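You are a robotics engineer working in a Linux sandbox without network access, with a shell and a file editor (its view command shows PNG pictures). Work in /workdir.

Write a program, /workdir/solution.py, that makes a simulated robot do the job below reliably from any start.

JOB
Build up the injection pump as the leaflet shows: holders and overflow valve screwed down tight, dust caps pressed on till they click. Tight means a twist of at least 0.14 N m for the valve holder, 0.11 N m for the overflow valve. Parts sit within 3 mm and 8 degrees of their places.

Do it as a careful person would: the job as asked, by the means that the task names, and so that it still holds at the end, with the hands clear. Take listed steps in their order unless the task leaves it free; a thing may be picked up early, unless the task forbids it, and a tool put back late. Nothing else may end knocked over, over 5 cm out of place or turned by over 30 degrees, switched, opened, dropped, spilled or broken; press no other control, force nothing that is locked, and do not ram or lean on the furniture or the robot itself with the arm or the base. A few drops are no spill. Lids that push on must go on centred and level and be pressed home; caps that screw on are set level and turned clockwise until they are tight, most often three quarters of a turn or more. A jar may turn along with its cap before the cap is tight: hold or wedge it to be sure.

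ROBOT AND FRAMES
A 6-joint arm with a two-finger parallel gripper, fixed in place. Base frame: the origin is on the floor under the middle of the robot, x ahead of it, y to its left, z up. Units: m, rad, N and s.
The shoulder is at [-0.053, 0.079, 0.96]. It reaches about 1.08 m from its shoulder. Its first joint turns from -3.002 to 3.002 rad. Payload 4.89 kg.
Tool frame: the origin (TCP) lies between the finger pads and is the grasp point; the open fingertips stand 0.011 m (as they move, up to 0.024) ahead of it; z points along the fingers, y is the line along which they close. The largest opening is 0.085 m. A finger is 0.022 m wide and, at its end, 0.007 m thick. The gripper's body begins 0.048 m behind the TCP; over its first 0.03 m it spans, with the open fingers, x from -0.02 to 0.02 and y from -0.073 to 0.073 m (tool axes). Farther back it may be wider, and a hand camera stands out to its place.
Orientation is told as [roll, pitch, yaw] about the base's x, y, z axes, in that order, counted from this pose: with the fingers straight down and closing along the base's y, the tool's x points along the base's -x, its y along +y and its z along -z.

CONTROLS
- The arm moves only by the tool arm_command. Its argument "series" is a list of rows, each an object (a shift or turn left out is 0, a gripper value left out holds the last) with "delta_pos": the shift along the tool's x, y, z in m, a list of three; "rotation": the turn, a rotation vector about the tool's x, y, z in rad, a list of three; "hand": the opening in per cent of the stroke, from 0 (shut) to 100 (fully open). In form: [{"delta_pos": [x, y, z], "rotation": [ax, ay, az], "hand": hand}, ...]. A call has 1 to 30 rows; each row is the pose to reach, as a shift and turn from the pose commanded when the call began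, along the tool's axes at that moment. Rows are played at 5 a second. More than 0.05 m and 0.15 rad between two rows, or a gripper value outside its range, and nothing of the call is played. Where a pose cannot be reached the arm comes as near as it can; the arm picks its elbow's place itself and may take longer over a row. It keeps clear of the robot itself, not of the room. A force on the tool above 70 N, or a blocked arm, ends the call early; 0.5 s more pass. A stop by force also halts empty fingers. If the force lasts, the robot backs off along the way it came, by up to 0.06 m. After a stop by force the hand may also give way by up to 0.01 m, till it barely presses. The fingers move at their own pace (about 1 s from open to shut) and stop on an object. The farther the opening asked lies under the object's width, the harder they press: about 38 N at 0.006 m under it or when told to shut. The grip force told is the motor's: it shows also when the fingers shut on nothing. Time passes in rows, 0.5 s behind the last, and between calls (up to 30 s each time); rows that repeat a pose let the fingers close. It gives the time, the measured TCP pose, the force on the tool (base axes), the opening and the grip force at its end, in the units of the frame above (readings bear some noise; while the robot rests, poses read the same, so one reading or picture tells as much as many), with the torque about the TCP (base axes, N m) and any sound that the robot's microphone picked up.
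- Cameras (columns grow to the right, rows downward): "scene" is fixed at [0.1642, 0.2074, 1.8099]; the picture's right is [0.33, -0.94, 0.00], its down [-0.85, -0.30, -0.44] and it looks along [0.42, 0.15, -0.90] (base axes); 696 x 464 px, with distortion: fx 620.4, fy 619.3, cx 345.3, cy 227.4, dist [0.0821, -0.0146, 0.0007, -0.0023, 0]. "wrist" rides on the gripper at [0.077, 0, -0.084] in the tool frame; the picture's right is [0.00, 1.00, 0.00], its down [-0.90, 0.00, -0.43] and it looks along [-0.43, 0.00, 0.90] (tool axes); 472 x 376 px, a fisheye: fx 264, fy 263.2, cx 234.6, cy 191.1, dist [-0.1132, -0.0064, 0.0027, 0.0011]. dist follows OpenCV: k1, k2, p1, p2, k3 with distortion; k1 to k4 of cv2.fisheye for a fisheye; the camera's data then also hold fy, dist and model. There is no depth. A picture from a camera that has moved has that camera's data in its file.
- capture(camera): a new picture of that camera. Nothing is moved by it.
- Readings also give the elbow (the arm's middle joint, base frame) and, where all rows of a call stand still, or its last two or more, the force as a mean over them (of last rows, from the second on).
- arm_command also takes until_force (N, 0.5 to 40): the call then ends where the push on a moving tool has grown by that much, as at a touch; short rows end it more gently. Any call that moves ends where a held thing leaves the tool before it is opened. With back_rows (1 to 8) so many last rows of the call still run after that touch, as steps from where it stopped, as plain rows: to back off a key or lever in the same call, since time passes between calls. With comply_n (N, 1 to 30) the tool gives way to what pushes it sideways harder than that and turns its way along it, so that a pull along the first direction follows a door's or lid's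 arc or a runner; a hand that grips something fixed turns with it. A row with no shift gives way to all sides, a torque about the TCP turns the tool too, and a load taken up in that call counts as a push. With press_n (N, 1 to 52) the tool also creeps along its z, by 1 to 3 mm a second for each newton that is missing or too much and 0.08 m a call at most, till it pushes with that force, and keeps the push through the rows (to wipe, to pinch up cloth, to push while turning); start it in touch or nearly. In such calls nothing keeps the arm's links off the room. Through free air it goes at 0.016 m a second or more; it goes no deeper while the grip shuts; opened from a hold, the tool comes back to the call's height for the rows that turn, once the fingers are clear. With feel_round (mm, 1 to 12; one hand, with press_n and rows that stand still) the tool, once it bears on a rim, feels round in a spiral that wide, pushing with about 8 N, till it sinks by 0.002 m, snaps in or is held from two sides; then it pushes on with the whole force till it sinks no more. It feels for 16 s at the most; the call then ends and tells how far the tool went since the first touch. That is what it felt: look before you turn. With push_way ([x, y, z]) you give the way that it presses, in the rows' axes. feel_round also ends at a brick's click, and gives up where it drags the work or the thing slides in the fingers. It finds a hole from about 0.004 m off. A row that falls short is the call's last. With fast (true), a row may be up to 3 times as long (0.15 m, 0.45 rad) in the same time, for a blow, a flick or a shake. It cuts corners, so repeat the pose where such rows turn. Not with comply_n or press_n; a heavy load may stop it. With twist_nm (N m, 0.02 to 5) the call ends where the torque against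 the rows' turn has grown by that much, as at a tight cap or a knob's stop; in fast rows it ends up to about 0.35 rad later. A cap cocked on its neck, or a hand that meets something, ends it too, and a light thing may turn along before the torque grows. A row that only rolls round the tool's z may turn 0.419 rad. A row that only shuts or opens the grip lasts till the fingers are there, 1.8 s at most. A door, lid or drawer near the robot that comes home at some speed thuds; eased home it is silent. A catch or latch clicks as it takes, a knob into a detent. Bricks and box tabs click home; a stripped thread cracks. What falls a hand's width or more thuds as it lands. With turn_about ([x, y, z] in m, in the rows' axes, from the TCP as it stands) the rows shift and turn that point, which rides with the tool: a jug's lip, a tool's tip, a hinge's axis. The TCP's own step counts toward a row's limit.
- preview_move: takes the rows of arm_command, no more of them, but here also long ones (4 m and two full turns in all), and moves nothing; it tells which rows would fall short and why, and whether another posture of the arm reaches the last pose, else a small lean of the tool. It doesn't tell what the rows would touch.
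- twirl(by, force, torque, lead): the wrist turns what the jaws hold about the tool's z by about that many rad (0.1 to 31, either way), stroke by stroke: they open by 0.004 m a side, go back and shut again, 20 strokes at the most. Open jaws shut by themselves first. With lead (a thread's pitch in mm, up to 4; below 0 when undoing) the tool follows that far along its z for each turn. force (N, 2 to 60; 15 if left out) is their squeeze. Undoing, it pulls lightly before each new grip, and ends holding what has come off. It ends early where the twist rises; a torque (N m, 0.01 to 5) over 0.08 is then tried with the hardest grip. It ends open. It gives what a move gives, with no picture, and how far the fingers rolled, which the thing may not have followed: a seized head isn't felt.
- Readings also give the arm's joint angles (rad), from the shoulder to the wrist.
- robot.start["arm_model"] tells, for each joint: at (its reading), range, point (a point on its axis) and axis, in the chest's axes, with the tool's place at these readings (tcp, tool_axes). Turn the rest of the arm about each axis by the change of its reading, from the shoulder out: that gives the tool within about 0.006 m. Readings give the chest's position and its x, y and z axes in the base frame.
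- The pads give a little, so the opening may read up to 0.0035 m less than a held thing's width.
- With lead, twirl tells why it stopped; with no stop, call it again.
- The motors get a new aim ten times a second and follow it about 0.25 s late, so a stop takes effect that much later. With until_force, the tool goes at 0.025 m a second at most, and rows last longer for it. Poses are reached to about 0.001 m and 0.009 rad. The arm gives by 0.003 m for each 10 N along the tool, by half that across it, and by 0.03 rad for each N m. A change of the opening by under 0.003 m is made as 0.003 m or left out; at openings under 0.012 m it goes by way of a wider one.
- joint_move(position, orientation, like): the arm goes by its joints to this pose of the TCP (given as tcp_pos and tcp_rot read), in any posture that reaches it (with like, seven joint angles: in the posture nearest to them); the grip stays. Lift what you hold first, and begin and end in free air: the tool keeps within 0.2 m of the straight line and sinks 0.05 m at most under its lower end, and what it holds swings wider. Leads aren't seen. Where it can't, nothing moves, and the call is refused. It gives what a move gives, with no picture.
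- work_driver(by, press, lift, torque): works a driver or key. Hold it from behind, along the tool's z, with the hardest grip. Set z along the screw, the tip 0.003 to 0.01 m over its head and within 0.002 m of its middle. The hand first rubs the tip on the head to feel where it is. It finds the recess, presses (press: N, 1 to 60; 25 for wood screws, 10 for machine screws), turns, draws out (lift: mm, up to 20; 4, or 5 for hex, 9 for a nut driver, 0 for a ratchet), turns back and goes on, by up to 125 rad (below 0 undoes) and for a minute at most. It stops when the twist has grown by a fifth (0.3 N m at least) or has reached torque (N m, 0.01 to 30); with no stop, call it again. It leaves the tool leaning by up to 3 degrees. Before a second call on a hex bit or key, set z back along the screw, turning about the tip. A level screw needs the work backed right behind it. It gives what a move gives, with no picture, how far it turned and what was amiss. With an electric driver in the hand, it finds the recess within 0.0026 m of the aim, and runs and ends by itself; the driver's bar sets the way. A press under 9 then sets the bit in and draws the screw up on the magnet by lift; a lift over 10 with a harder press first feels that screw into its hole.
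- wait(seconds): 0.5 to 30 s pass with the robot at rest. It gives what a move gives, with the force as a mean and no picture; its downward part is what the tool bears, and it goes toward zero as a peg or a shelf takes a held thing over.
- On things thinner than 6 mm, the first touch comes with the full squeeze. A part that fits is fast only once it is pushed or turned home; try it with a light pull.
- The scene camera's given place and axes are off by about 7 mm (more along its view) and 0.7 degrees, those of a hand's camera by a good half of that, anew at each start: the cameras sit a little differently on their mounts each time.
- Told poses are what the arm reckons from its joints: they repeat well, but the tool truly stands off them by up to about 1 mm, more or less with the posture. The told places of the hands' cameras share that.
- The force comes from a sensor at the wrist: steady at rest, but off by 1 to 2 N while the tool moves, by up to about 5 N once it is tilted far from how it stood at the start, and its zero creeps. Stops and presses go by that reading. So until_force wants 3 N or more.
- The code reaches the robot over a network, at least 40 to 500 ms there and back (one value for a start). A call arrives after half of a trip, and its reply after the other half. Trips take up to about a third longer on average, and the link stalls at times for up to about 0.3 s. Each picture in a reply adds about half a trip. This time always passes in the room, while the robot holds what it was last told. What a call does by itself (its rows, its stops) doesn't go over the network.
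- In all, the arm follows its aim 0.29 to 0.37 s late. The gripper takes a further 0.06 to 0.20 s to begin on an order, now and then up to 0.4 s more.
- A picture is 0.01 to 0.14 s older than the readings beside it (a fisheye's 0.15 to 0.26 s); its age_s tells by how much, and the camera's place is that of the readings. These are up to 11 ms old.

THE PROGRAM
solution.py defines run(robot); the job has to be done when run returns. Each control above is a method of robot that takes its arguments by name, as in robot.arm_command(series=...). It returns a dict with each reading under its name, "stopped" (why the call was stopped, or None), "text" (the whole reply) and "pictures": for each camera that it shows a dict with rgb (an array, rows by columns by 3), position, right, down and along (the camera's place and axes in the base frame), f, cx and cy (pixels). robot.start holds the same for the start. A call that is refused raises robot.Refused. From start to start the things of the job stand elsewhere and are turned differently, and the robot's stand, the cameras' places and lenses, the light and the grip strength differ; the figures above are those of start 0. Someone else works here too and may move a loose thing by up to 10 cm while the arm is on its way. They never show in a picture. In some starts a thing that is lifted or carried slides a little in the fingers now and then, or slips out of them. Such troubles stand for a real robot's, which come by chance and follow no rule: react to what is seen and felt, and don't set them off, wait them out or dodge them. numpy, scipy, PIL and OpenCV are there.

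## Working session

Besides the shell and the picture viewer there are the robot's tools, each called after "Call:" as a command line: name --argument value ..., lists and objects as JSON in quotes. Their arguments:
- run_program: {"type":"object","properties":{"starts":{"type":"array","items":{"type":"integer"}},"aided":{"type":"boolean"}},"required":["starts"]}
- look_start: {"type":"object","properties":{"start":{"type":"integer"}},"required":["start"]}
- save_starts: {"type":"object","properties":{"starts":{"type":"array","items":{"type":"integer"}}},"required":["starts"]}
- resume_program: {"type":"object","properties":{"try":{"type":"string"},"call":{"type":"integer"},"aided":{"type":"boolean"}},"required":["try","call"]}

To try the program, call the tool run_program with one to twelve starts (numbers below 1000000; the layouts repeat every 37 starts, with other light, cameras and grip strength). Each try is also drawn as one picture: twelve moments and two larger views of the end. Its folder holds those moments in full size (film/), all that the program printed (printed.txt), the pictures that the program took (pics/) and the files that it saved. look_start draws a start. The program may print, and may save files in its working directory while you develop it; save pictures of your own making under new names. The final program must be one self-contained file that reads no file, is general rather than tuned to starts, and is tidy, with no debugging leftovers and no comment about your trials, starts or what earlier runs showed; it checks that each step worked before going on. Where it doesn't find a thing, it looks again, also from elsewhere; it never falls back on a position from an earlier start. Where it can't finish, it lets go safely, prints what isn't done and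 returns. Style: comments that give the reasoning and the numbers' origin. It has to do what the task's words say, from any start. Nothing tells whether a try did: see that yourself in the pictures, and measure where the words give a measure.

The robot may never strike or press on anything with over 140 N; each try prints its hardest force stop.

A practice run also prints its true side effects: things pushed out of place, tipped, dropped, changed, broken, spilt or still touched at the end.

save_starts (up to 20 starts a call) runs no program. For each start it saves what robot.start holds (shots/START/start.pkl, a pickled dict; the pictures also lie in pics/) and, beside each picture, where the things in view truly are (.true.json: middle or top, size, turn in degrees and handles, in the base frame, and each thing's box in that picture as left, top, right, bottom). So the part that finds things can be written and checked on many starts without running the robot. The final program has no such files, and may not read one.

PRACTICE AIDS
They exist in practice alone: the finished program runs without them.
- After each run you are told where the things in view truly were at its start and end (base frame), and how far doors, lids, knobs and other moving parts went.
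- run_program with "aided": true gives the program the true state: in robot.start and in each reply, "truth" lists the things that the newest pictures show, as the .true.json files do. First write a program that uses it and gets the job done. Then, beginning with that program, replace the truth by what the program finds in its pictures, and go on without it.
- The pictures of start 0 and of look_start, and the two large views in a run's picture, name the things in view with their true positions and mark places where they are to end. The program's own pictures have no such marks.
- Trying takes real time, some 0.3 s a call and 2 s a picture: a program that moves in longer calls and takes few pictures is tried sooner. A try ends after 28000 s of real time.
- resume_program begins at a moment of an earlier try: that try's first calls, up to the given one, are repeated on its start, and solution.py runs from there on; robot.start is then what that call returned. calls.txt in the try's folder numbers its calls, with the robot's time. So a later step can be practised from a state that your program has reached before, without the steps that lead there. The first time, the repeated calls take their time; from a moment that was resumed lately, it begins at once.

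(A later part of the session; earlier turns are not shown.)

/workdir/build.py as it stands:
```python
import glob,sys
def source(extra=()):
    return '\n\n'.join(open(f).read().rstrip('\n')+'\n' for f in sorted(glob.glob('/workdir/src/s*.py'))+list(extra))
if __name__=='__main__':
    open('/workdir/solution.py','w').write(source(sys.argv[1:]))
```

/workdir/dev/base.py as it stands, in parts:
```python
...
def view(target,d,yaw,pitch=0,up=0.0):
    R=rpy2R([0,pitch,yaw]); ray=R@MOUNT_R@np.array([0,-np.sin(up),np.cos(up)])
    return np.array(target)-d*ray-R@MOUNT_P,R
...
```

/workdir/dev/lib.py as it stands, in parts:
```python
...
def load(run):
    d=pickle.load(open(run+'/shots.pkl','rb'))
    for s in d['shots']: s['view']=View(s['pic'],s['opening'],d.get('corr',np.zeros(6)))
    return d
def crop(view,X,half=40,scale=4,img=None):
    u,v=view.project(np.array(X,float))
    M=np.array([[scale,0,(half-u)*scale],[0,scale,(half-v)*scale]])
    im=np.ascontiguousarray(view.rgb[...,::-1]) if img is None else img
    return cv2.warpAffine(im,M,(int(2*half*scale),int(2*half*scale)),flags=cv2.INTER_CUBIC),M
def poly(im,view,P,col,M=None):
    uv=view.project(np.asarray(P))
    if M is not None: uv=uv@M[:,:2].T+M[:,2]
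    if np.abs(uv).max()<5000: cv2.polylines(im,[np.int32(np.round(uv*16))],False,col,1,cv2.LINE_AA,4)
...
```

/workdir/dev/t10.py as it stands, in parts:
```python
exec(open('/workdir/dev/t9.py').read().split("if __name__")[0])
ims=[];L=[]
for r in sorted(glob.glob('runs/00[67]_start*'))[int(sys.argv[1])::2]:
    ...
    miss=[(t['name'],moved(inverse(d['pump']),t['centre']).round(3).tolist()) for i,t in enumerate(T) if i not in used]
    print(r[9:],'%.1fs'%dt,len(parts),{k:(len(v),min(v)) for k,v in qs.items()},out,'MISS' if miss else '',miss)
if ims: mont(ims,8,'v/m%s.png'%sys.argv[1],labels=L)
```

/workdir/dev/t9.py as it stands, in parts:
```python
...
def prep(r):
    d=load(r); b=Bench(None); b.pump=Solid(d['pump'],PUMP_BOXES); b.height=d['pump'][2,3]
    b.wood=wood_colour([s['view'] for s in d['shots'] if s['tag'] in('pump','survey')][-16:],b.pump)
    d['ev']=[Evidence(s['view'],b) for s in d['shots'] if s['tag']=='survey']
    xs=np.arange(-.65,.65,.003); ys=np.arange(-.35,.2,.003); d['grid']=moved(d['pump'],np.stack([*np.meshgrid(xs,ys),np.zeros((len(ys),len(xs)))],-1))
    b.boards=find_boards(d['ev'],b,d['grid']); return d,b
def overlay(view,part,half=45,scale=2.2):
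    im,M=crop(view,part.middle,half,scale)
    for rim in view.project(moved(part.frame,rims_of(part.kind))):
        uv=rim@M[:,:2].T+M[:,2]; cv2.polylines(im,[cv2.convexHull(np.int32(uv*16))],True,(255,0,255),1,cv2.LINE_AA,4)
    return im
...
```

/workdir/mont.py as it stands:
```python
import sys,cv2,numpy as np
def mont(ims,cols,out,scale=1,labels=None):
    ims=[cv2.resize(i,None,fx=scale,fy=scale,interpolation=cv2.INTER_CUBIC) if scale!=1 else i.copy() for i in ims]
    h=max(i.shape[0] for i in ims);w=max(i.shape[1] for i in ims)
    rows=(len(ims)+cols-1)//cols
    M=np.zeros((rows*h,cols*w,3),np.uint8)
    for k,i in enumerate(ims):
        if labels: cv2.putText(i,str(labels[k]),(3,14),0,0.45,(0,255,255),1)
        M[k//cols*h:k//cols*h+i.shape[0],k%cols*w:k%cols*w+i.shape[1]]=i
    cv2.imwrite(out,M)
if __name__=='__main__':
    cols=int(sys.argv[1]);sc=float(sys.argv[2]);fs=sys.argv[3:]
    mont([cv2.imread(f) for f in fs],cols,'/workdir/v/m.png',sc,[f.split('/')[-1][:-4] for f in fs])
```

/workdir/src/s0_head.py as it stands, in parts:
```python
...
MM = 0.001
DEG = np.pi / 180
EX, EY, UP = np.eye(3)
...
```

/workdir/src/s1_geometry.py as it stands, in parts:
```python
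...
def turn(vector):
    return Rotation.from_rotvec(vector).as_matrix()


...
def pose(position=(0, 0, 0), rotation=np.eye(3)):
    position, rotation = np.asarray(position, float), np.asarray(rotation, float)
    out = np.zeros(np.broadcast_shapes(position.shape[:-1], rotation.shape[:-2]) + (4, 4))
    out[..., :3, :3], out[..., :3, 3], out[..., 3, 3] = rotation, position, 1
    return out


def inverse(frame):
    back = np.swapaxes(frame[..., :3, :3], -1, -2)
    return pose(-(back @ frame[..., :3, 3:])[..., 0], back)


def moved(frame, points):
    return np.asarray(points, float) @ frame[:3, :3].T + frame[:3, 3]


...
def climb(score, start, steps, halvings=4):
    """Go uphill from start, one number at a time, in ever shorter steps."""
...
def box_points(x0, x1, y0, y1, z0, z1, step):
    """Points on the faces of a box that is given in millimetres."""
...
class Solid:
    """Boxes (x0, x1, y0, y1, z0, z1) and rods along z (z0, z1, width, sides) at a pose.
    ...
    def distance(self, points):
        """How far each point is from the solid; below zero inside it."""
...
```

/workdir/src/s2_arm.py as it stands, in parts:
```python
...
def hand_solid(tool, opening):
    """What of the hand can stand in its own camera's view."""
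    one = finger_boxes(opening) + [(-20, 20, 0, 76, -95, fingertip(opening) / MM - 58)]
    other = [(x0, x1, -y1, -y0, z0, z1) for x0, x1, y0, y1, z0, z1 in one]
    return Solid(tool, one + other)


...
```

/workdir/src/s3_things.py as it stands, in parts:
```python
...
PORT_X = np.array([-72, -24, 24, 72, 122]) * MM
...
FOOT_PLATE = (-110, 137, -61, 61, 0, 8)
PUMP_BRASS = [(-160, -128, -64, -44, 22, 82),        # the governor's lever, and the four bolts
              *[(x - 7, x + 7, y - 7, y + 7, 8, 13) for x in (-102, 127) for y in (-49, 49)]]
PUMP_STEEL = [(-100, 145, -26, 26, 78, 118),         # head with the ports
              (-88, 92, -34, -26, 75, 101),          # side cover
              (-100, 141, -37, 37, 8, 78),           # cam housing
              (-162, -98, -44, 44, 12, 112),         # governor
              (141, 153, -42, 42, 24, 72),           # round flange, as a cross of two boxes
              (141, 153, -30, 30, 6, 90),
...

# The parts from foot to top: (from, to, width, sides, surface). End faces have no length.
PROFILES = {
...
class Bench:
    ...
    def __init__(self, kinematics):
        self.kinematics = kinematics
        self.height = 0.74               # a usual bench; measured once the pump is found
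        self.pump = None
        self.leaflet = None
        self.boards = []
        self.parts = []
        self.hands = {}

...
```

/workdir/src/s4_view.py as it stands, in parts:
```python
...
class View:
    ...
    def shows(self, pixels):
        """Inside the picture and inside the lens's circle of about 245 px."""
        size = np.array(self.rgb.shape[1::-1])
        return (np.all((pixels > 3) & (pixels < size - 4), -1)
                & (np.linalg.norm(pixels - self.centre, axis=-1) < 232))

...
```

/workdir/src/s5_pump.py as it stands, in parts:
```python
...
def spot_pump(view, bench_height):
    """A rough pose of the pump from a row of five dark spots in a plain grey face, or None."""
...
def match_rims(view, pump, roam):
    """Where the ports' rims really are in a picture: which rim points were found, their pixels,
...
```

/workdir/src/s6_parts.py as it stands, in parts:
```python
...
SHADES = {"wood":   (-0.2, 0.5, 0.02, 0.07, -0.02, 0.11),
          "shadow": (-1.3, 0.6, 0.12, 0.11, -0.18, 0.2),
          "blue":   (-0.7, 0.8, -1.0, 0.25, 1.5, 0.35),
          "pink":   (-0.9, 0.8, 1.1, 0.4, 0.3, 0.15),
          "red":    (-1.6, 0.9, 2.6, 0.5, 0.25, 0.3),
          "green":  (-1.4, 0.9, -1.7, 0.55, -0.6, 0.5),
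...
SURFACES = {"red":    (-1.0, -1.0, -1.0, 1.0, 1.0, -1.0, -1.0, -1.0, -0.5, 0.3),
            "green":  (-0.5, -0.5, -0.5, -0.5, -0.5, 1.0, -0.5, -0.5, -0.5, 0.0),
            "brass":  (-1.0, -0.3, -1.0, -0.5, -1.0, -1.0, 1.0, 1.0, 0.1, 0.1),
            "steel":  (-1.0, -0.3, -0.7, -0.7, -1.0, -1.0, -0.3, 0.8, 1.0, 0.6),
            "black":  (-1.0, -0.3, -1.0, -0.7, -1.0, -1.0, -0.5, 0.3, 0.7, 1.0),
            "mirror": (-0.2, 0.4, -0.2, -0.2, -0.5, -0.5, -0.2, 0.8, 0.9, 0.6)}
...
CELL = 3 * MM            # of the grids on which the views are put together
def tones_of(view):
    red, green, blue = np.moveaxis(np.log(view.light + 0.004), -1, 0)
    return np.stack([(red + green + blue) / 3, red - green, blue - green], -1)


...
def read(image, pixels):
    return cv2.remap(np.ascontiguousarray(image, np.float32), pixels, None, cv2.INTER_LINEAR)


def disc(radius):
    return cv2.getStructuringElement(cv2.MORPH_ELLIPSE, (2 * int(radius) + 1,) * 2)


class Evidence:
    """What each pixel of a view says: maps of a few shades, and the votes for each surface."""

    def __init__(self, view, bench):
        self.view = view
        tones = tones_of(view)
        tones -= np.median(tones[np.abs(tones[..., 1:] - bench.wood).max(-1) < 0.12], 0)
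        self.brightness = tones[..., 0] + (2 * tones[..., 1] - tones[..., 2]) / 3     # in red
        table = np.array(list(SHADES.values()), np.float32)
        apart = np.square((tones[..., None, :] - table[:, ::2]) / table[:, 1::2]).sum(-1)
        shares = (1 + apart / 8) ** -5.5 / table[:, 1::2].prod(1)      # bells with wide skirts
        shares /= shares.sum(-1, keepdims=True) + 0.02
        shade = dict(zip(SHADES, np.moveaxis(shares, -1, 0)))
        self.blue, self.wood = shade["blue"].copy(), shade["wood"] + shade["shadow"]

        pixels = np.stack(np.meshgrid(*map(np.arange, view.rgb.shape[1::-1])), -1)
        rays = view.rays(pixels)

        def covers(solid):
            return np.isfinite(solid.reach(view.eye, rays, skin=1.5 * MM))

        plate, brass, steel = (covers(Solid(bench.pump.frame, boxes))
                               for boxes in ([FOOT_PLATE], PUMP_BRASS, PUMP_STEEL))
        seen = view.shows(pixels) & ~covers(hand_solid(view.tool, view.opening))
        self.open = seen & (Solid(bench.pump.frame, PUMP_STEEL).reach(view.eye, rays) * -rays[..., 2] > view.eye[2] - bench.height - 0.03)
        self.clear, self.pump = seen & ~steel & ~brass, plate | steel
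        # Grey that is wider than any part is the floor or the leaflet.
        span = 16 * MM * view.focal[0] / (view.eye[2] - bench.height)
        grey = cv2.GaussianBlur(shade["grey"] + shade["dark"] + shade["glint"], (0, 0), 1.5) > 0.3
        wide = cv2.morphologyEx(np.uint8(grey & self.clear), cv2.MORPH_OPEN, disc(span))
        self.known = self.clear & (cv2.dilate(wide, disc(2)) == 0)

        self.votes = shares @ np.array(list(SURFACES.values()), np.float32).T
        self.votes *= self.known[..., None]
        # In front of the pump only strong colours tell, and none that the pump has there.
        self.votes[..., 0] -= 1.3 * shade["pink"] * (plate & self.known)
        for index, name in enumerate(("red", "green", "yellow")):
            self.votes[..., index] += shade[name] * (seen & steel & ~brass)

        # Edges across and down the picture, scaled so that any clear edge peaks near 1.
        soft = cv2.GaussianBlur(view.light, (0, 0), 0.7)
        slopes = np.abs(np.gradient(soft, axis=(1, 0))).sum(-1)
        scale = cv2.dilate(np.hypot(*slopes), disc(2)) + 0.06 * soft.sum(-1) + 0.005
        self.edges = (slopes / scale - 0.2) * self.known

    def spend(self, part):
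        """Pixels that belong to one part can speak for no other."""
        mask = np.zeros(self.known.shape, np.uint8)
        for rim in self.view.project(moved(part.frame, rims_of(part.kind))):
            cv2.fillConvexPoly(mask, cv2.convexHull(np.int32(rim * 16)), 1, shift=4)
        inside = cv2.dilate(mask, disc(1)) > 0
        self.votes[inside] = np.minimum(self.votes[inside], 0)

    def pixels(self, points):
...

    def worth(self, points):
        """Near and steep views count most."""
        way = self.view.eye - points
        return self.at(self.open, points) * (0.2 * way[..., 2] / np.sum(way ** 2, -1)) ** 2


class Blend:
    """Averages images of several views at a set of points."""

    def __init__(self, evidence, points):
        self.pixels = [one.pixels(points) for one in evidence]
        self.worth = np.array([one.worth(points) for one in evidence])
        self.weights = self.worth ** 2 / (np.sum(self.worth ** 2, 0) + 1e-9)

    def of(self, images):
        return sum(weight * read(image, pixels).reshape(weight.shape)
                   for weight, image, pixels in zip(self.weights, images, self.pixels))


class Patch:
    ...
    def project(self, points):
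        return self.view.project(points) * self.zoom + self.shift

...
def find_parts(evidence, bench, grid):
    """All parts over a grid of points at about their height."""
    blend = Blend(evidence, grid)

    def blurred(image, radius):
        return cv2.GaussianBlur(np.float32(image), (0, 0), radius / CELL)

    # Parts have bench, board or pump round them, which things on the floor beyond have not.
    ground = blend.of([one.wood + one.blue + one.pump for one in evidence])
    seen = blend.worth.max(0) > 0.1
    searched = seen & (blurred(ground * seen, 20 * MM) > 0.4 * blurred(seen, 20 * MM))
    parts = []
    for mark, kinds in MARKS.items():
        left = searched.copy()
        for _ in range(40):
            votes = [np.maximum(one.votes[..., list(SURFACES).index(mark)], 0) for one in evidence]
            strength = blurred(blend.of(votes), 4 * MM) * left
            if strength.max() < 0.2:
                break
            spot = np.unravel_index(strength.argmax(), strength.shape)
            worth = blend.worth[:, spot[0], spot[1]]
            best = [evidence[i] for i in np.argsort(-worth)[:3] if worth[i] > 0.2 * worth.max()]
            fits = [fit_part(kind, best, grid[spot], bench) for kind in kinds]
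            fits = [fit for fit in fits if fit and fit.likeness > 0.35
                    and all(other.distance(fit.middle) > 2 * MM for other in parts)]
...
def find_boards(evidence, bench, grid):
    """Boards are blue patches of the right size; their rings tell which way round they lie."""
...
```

View /workdir/v/m.png

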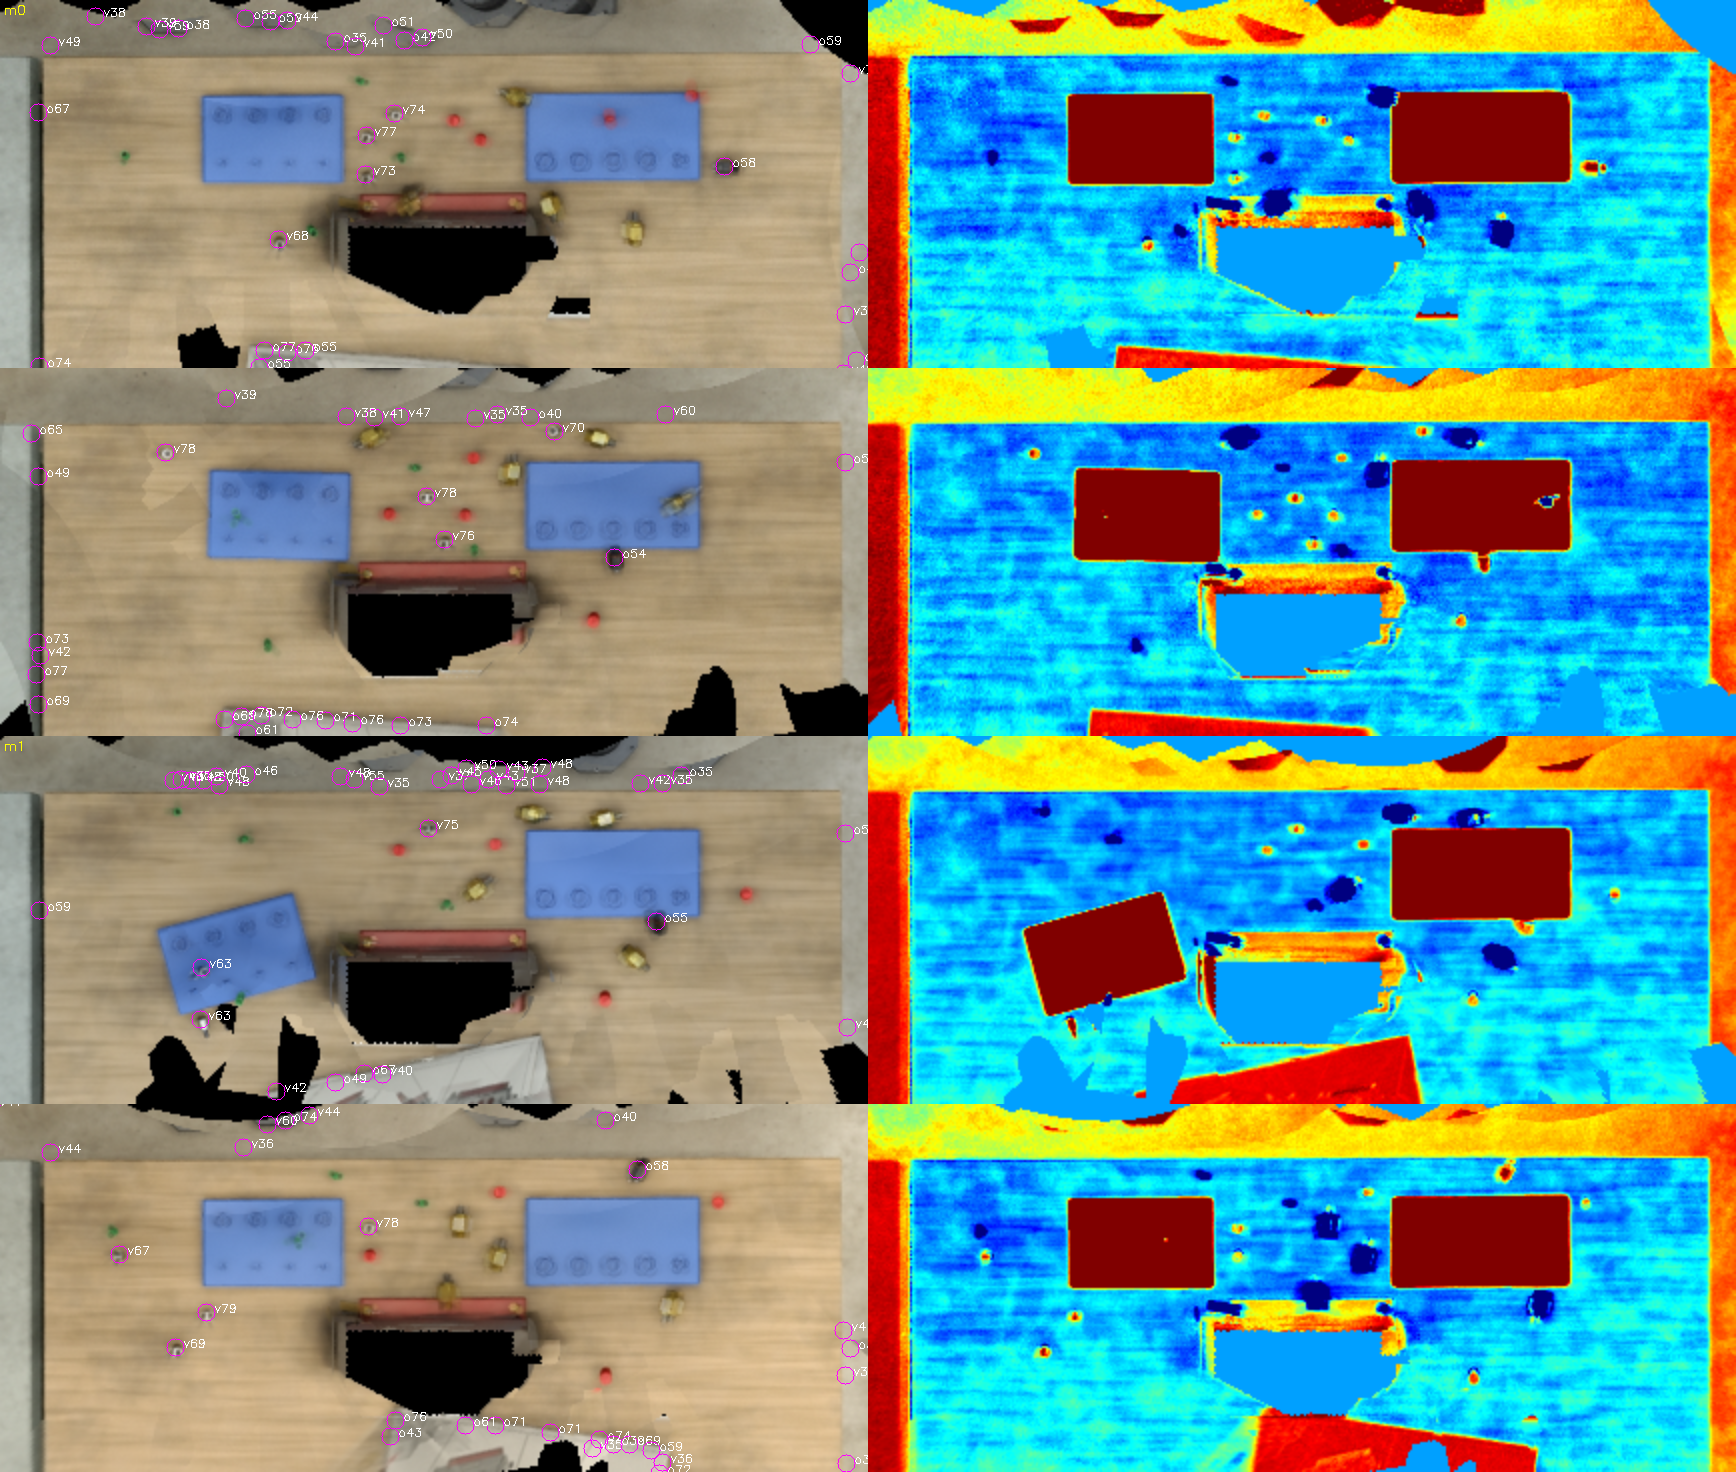

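```bash
cd /workdir && python3 - <<'E'
s=open('src/s6_parts.py').read()
a=s.index('class Evidence:'); b=s.index('    def spend(')
s=s[:a]+'''class Evidence:
    """What each pixel of a view says: a few colour maps, votes for each surface, and edges."""

    def __init__(self, view, bench):
        self.view = view
        tones = tones_of(view)
        wooden = np.abs(tones[..., 1:] - bench.wood).max(-1) < 0.12
        tones -= np.median(tones[wooden], 0) if wooden.sum() > 500 else [-1.2, *bench.wood]
        table = np.array(list(SHADES.values()), np.float32)
        apart = np.square((tones[..., None, :] - table[:, ::2]) / table[:, 1::2]).sum(-1)
        shares = (1 + apart / 8) ** -5.5 / table[:, 1::2].prod(1)      # bells with wide skirts
        shares /= shares.sum(-1, keepdims=True) + 0.02
        shade = dict(zip(SHADES, np.moveaxis(shares, -1, 0)))
        self.blue, self.bluish = shade["blue"].copy(), tones[..., 2].copy()

        pixels = np.stack(np.meshgrid(*map(np.arange, view.rgb.shape[1::-1])), -1)
        rays = view.rays(pixels)

        def reach(solid, skin=1.5 * MM):
            return solid.reach(view.eye, rays, skin) if solid else np.full(wooden.shape, np.inf)

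        plate, brass, steel = (reach(Solid(bench.pump.frame, boxes))
                               for boxes in ([FOOT_PLATE], PUMP_BRASS, PUMP_STEEL))
        seen = view.shows(pixels) & np.isinf(reach(hand_solid(view.tool, view.opening)))
        self.known = seen & np.isinf(np.minimum(brass, steel))
        # Down to this height a ray is not stopped by the hand or the pump.
        self.lowest = np.where(seen, view.eye[2] + np.minimum(steel, 2) * np.minimum(rays[..., 2], 0),
                               9).astype(np.float32)
        if bench.top:
            seen &= reach(bench.leaflet, 8 * MM) >= steel
            self.known &= seen & np.isfinite(reach(bench.top, -2 * MM))

        self.votes = shares @ np.array(list(SURFACES.values()), np.float32).T
        self.votes[..., 0] -= 1.3 * shade["pink"] * np.isfinite(plate)
        self.votes *= self.known[..., None]
        # Against the pump or the floor only the three strong colours tell.
        for index, name in enumerate(("red", "green", "yellow")):
            self.votes[..., index] += shade[name] * (seen & ~self.known & np.isinf(brass))

        # Edges across and down the picture, scaled so that any clear edge peaks near 1.
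        soft = cv2.GaussianBlur(view.light, (0, 0), 0.7)
        slopes = np.abs(np.gradient(soft, axis=(1, 0))).sum(-1)
        scale = cv2.dilate(np.hypot(*slopes), disc(2)) + 0.06 * soft.sum(-1) + 0.005
        self.edges = (slopes / scale - 0.2) * self.known

'''+s[b:]
a=s.index('    def worth('); b=s.index('class Blend:')
s=s[:a]+'''    def worth(self, points):
        """How well the view shows the points: near and steep views count most."""
        way, pixels = self.view.eye - points, self.pixels(points)
        lowest = cv2.remap(self.lowest, pixels, None, cv2.INTER_NEAREST, borderValue=9)
        clear = lowest.reshape(way.shape[:-1]) < points[..., 2] + 12 * MM
        return clear * (0.2 * np.maximum(way[..., 2], 0) / np.sum(way ** 2, -1)) ** 2


'''+s[b:]
a=s.index('    def blurred(image, radius):'); b=s.index('    parts = []\n    for mark')
s=s[:a]+'''    searched = (blend.worth.max(0) > 0.08) & (bench.top.distance(grid * [1, 1, 0]
                                                                 + bench.height * UP) < CELL)
'''+s[b:]
s=s.replace("strength = blurred(blend.of(votes), 4 * MM) * left","strength = cv2.GaussianBlur(blend.of(votes), (0, 0), 4 * MM / CELL) * left")
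s=s.replace("    blend = Blend(evidence, grid)\n\n    searched","    blend = Blend(evidence, grid)\n    searched")
s+='''

def find_top_and_leaflet(evidence, bench, grid):
    """The bench's top and the leaflet's foot: floor and paper are bluer than the wood."""
    blend = Blend(evidence, grid)
    seen = blend.worth.max(0) > 0.02
    bluish = cv2.medianBlur(np.float32(blend.of([one.bluish for one in evidence])), 3)
    wood = cv2.morphologyEx(np.uint8(seen & (bluish < 0.13)), cv2.MORPH_OPEN, disc(2))
    outline = max(cv2.findContours(wood, cv2.RETR_EXTERNAL, cv2.CHAIN_APPROX_NONE)[0],
                  key=cv2.contourArea)
    # The pump is bolted on square with the bench. Only the front and the ends are seen whole.
    x, y, _ = moved(inverse(bench.pump.frame), grid[outline[:, 0, 1], outline[:, 0, 0]]).T / MM
    left, right, front = np.percentile(x, 3), np.percentile(x, 97), np.percentile(y, 8)
    top = Solid(bench.pump.frame, [(left, right, front, 450, -5, 0)])

    # The paper begins at a straight line of its width; the bench shows before it and beside it.
    paper = np.float32(np.clip((bluish - 0.25) / 0.15, -1, 1) * seen * (bluish < 0.8))
    half = LEAFLET_BOX[1]
    probes = [(box_points(8 - half, half - 8, 5, 17, 0, 0, 12), 1),
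              (box_points(-half, half, -17, -5, 0, 0, 12), -1),
              *[(box_points(*sorted((side * (half + 10), side * (half + 46))), 4, 16, 0, 0, 12), -3)
                for side in (1, -1)]]
    points = np.vstack([points for points, _ in probes])
    signs = np.concatenate([np.full(len(points), sign) for points, sign in probes])
    corner = moved(inverse(bench.pump.frame), grid[0, 0])

    def contrast(x):
        cells = (points @ turn(x[2] * UP).T + [x[0], x[1], 0] - corner) / CELL
        return signs @ read(paper, np.float32(cells[None, :, :2]))[0] / np.abs(signs).sum()

    tries = itertools.product(np.arange(-0.3, 0.31, 0.04), np.arange(0.08, 0.3, 0.012),
                              np.arange(-36, 37, 4) * DEG)
    x, agreement = climb(contrast, max(tries, key=contrast), [0.02, 0.006, 0.03])
    frame = bench.pump.frame @ pose([x[0], x[1], 0], turn(x[2] * UP) @ turn(-LEAFLET_LEAN * EX))
    return top, Solid(frame, [LEAFLET_BOX]) if agreement > 0.3 else bench.leaflet
'''
open('src/s6_parts.py','w').write(s)
s=open('src/s3_things.py').read()
s=s.replace('''# The parts from foot''','''# The leaflet is an A3 sheet on a stand; the box takes in the stand behind it.
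LEAFLET_BOX, LEAFLET_LEAN = (-210, 210, 0, 150, 0, 297), 26 * DEG

# The parts from foot''')
s=s.replace("        self.pump = None\n","        self.top = None\n        self.wood = None\n        self.pump = None\n")
open('src/s3_things.py','w').write(s)
s=open('dev/t9.py').read()
a=s.index("    d['ev']="); b=s.index("def overlay")
s=s[:a]+'''    V=[s['view'] for s in d['shots'] if s['tag'] in('survey','pump')][-18:]
    xs=np.arange(-.72,.72,CELL); ys=np.arange(-.36,.36,CELL); d['grid']=moved(d['pump'],np.stack([*np.meshgrid(xs,ys),np.zeros((len(ys),len(xs)))],-1))
    ev=[Evidence(v,b) for v in V]; b.boards=find_boards(ev,b,d['grid']); b.top,b.leaflet=find_top_and_leaflet(ev,b,d['grid'])
    d['ev']=[Evidence(v,b) for v in V]
    return d,b
'''+s[b:]
open('dev/t9.py','w').write(s)
s=open('dev/t10.py').read()
s=s.replace("    print(r[9:],","""    F=inverse(d['pump'])@b.leaflet.frame; print(r[9:],(b.top.boxes[0,:2].ravel()*1000).round(),(F[:2,3]*1000).round(),round(np.arctan2(F[1,0],F[0,0])/DEG),end=' ')
    v=max([s['view'] for s in d['shots'] if s['tag']=='pump'],key=lambda v:v.shows(v.project(moved(b.leaflet.frame,box_points(-210,210,0,0,0,297,30)))).sum()-(v.project(b.leaflet.frame[:3,3])[1]>200)*60); im=v.rgb[...,::-1].copy()
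    C=np.array([[-210,0,0],[210,0,0],[210,0,297],[-210,0,297],[-210,0,0]])*MM; poly(im,v,moved(b.leaflet.frame,np.vstack([np.linspace(C[i],C[i+1],30) for i in range(4)])),(255,0,255)); LI.append(cv2.resize(im,None,fx=.55,fy=.55))
    print(""").replace("ims=[];L=[]","ims=[];L=[];LI=[]").replace(",out,'MISS'",",out[:4],'MISS'").replace("if ims: mont(ims,8,'v/m%s.png'%sys.argv[1],labels=L)","mont(LI+ims[:7],7,'v/m%s.png'%sys.argv[1],labels=['']*len(LI)+L)")
open('dev/t10.py','w').write(s)
E
export OMP_NUM_THREADS=1 OPENBLAS_NUM_THREADS=1; rm -f v/m0.png v/m1.png; time (python3 dev/t10.py 0 >/tmp/a & python3 dev/t10.py 1 >/tmp/b; wait); cat /tmp/a /tmp/b | tr -d "'"; python3 mont.py 1 1 v/m0.png v/m1.png
```

```text
start1 [-588.  609. -270.  450.] [-36. 149.] 13 4.3s 17 {holder: (4, 0.49), cap: (4, 1.13), spring: (4, 0.95), overflow: (1, 0.61), valve: (4, 0.75)} []  []
start0 [-591.  609. -270.  450.] [ 25. 104.] 3 4.2s 17 {holder: (4, 0.61), cap: (4, 0.92), spring: (4, 0.95), overflow: (1, 0.67), valve: (4, 0.78)} [(cap, 0.97, cap, 1.8, 89, 3)]  []
start11 [-588.  609. -270.  450.] [99. 98.] -8 9.0s 17 {holder: (4, 0.51), cap: (4, 0.88), spring: (4, 0.93), overflow: (1, 0.62), valve: (4, 0.61)} []  []
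start15 [-588.  609. -270.  450.] [-48. 139.] -11 4.4s 17 {holder: (4, 0.58), cap: (4, 1.12), spring: (4, 1.04), valve: (4, 0.54), overflow: (1, 0.55)} [(valve, 0.64, valve, 10.9, 90, 1)]  []
start2 [-588.  609. -270.  450.] [-66. 182.] 4 4.6s 17 {holder: (4, 0.7), cap: (4, 0.92), spring: (4, 1.03), overflow: (1, 0.58), valve: (4, 0.7)} []  []
start4 [-591.  609. -270.  450.] [-108.  174.] 4 6.2s 17 {holder: (4, 0.51), cap: (4, 1.12), spring: (4, 0.97), overflow: (1, 0.54), valve: (4, 0.7)} []  []
start8 [-588.  609. -270.  450.] [ 57. 157.] 9 4.0s 17 {holder: (4, 0.57), cap: (4, 0.91), spring: (4, 1.04), overflow: (1, 0.64), valve: (4, 0.68)} []  []
start5 [-585.  609. -270.  450.] [ 20. 212.] -3 4.9s 17 {holder: (4, 0.41), cap: (4, 1.13), spring: (4, 0.95), overflow: (1, 0.67), valve: (4, 0.73)} []  []
start10 [-591.  609. -270.  450.] [-79. 128.] 10 5.8s 17 {holder: (4, 0.47), cap: (4, 1.09), spring: (4, 1.03), overflow: (1, 0.57), valve: (4, 0.62)} []  []
start13 [-588.  609. -270.  450.] [-121.  147.] -7 4.6s 17 {holder: (4, 0.7), cap: (4, 1.13), spring: (4, 1.08), overflow: (1, 0.68), valve: (4, 0.65)} []  []
start16 [-588.  609. -270.  450.] [149. 132.] 9 9.2s 17 {holder: (4, 0.58), cap: (4, 1.1), spring: (4, 0.95), overflow: (1, 0.58), valve: (4, 0.67)} []  []
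start3 [-588.  609. -270.  450.] [-48. 138.] -7 5.1s 17 {holder: (4, 0.64), cap: (4, 1.14), spring: (4, 0.94), overflow: (1, 0.58), valve: (4, 0.66)} []  []
start7 [-588.  609. -270.  450.] [ 6. 96.] 8 4.7s 17 {holder: (4, 0.59), cap: (4, 0.88), spring: (4, 1.04), overflow: (1, 0.58), valve: (4, 0.73)} []  []
start9 [-588.  609. -273.  450.] [ 26. 112.] -3 4.2s 17 {holder: (4, 0.56), cap: (4, 1.02), spring: (4, 0.84), overflow: (1, 0.56), valve: (4, 0.52)} []  []
real	1m20.355s
user	2m35.584s
sys	0m2.433s
```

View /workdir/v/m.png

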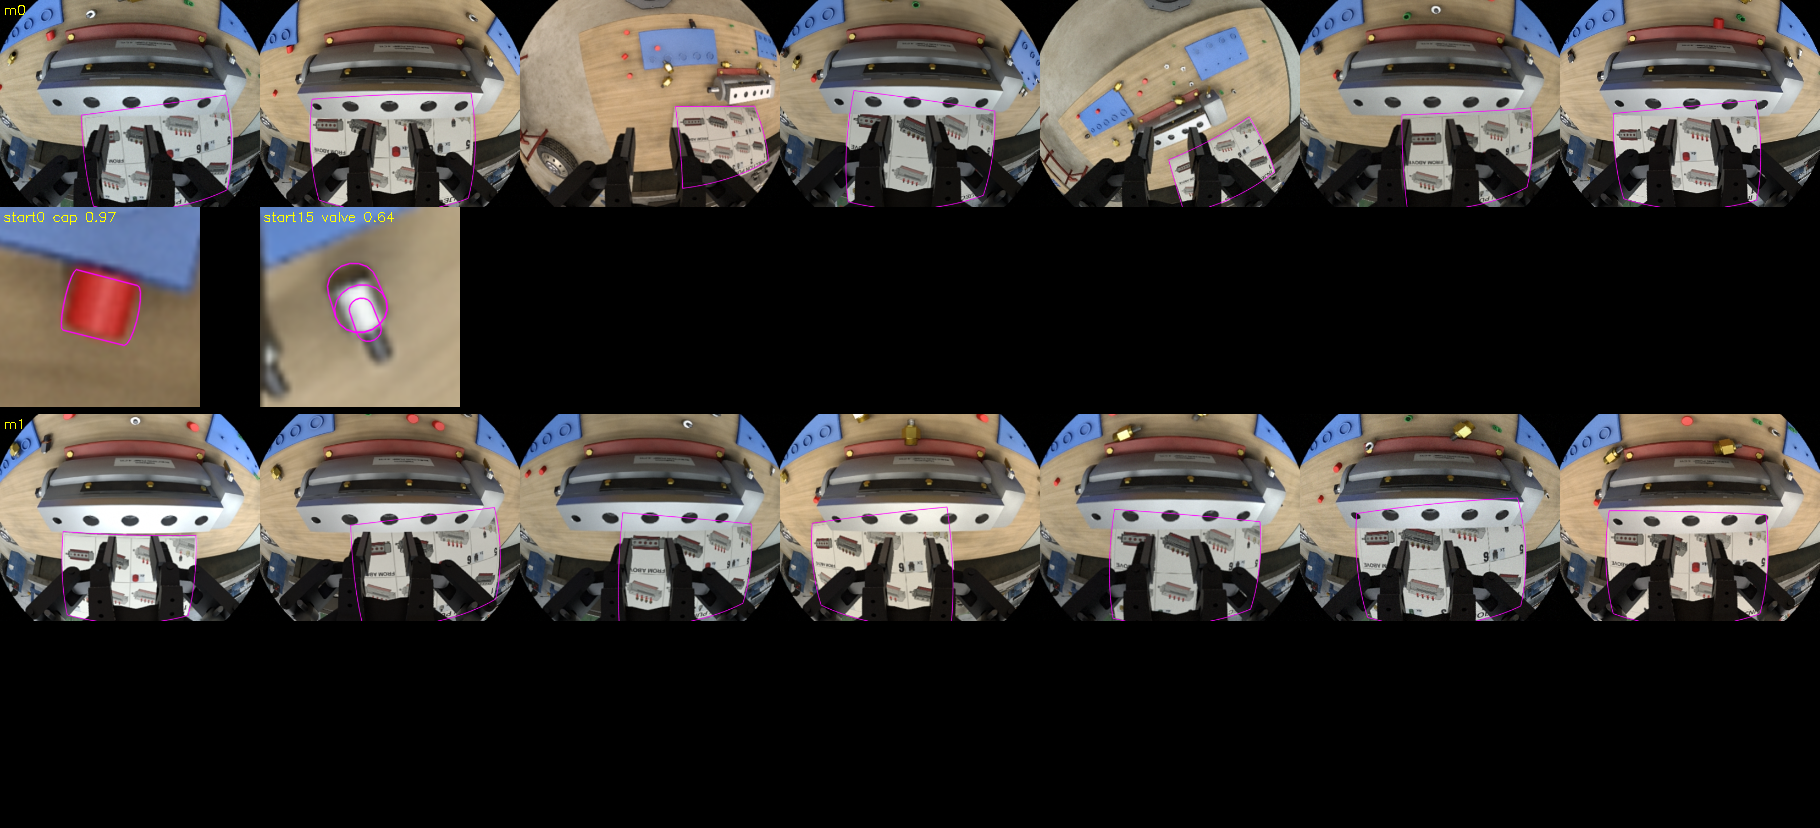

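```bash
cd /workdir && cat > dev/t12.py <<'E'
exec(open('/workdir/dev/t9.py').read().split("if __name__")[0])
ims=[]
for r in ['runs/007_start0','runs/006_start1','runs/007_start8','runs/007_start11']:
    d=load(r); n=0
    for s in d['shots']:
        if s['tag'][0]=='part' and s['tag'][1]['name']=='dust cap' and (s['tag'][1]['tilt']>20):
            v=s['view']; c=s['tag'][1]['centre']; im,M=crop(v,c,30,3)
            R=np.log(cv2.GaussianBlur(v.light[...,0],(0,0),0.8)+0.002); t=tones_of(v); red=t[...,1]>1.0
            ref=cv2.dilate(np.where(red,R,-9).astype(np.float32),disc(20))
            g=cv2.applyColorMap(np.uint8(np.clip((ref-R)/4,0,1)*255),cv2.COLORMAP_JET)
            ims+=[im,crop(v,c,30,3,g)[0]]
bar=cv2.applyColorMap(np.uint8(np.tile(np.linspace(0,255,180),(180,1))),cv2.COLORMAP_JET)
mont(ims+[bar],8,'v/m.png')
E
python3 dev/t12.py
```

```text
(no output)
```

View /workdir/v/m.png

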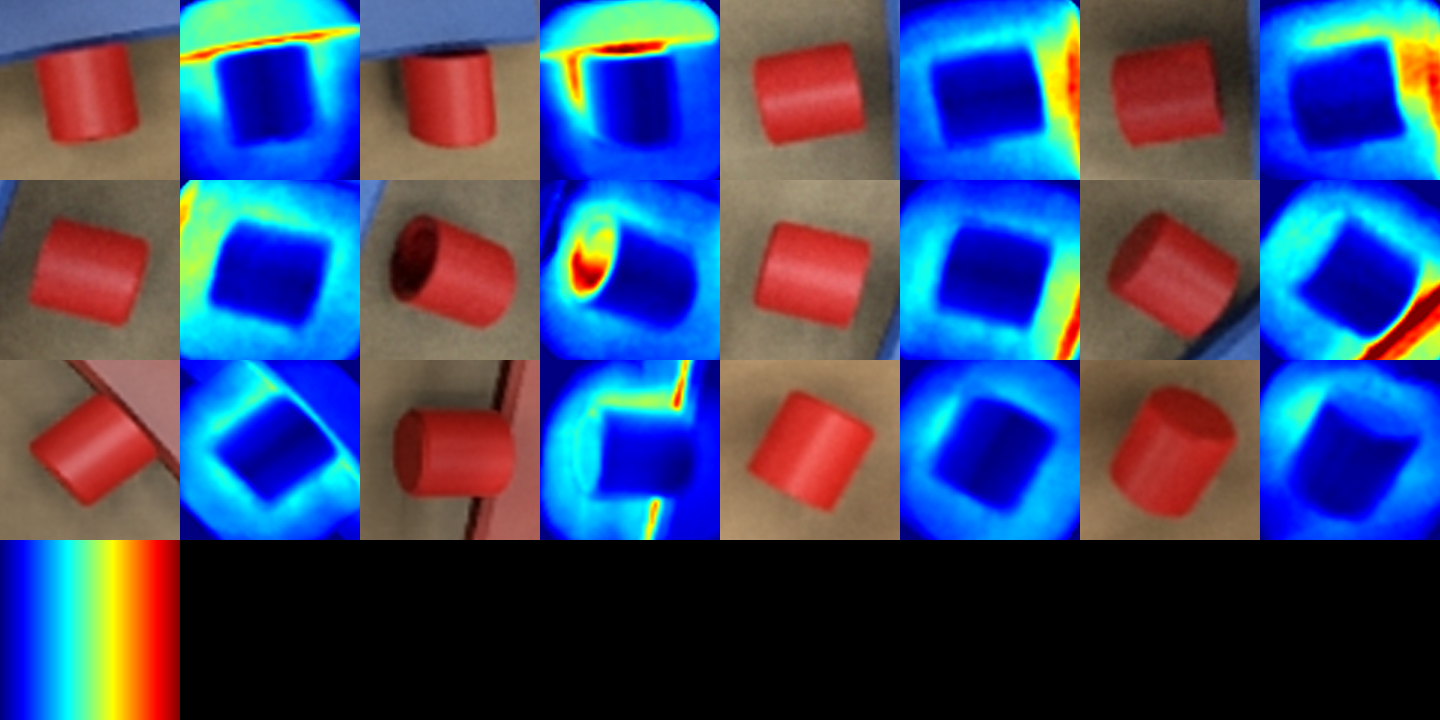

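```bash
cd /workdir && cat > dev/t13.py <<'E'
exec(open('/workdir/dev/lib.py').read())
ims=[];L=[]
for r in ['runs/006_start5','runs/007_start4']:
    d=load(r); S=[s for s in d['shots'] if s['tag']=='pump']; print(r,len(S),d['pump'][:3,3])
    for i,s in enumerate(S[:7]):
        v=s['view']; p=spot_pump(v,0.74); im=v.rgb[...,::-1].copy(); t=''
        if p is not None:
            o=p@pose([PORT_X[0]+PORT_X[-1],0,0],turn(np.pi*UP))
            t='%s %s'%(((p[:3,3]-d['pump'][:3,3])*1000).round(),[round(float(match_rims(v,f,4)[3]),2) for f in(p,o)])
        ims.append(cv2.resize(im,None,fx=.56,fy=.56));L.append(t)
mont(ims,7,'v/m.png',labels=L)
E
python3 dev/t13.py
```

```text
runs/006_start5 28 [0.7681 0.529  0.7405]
runs/007_start4 27 [0.9364 0.1534 0.7401]
```

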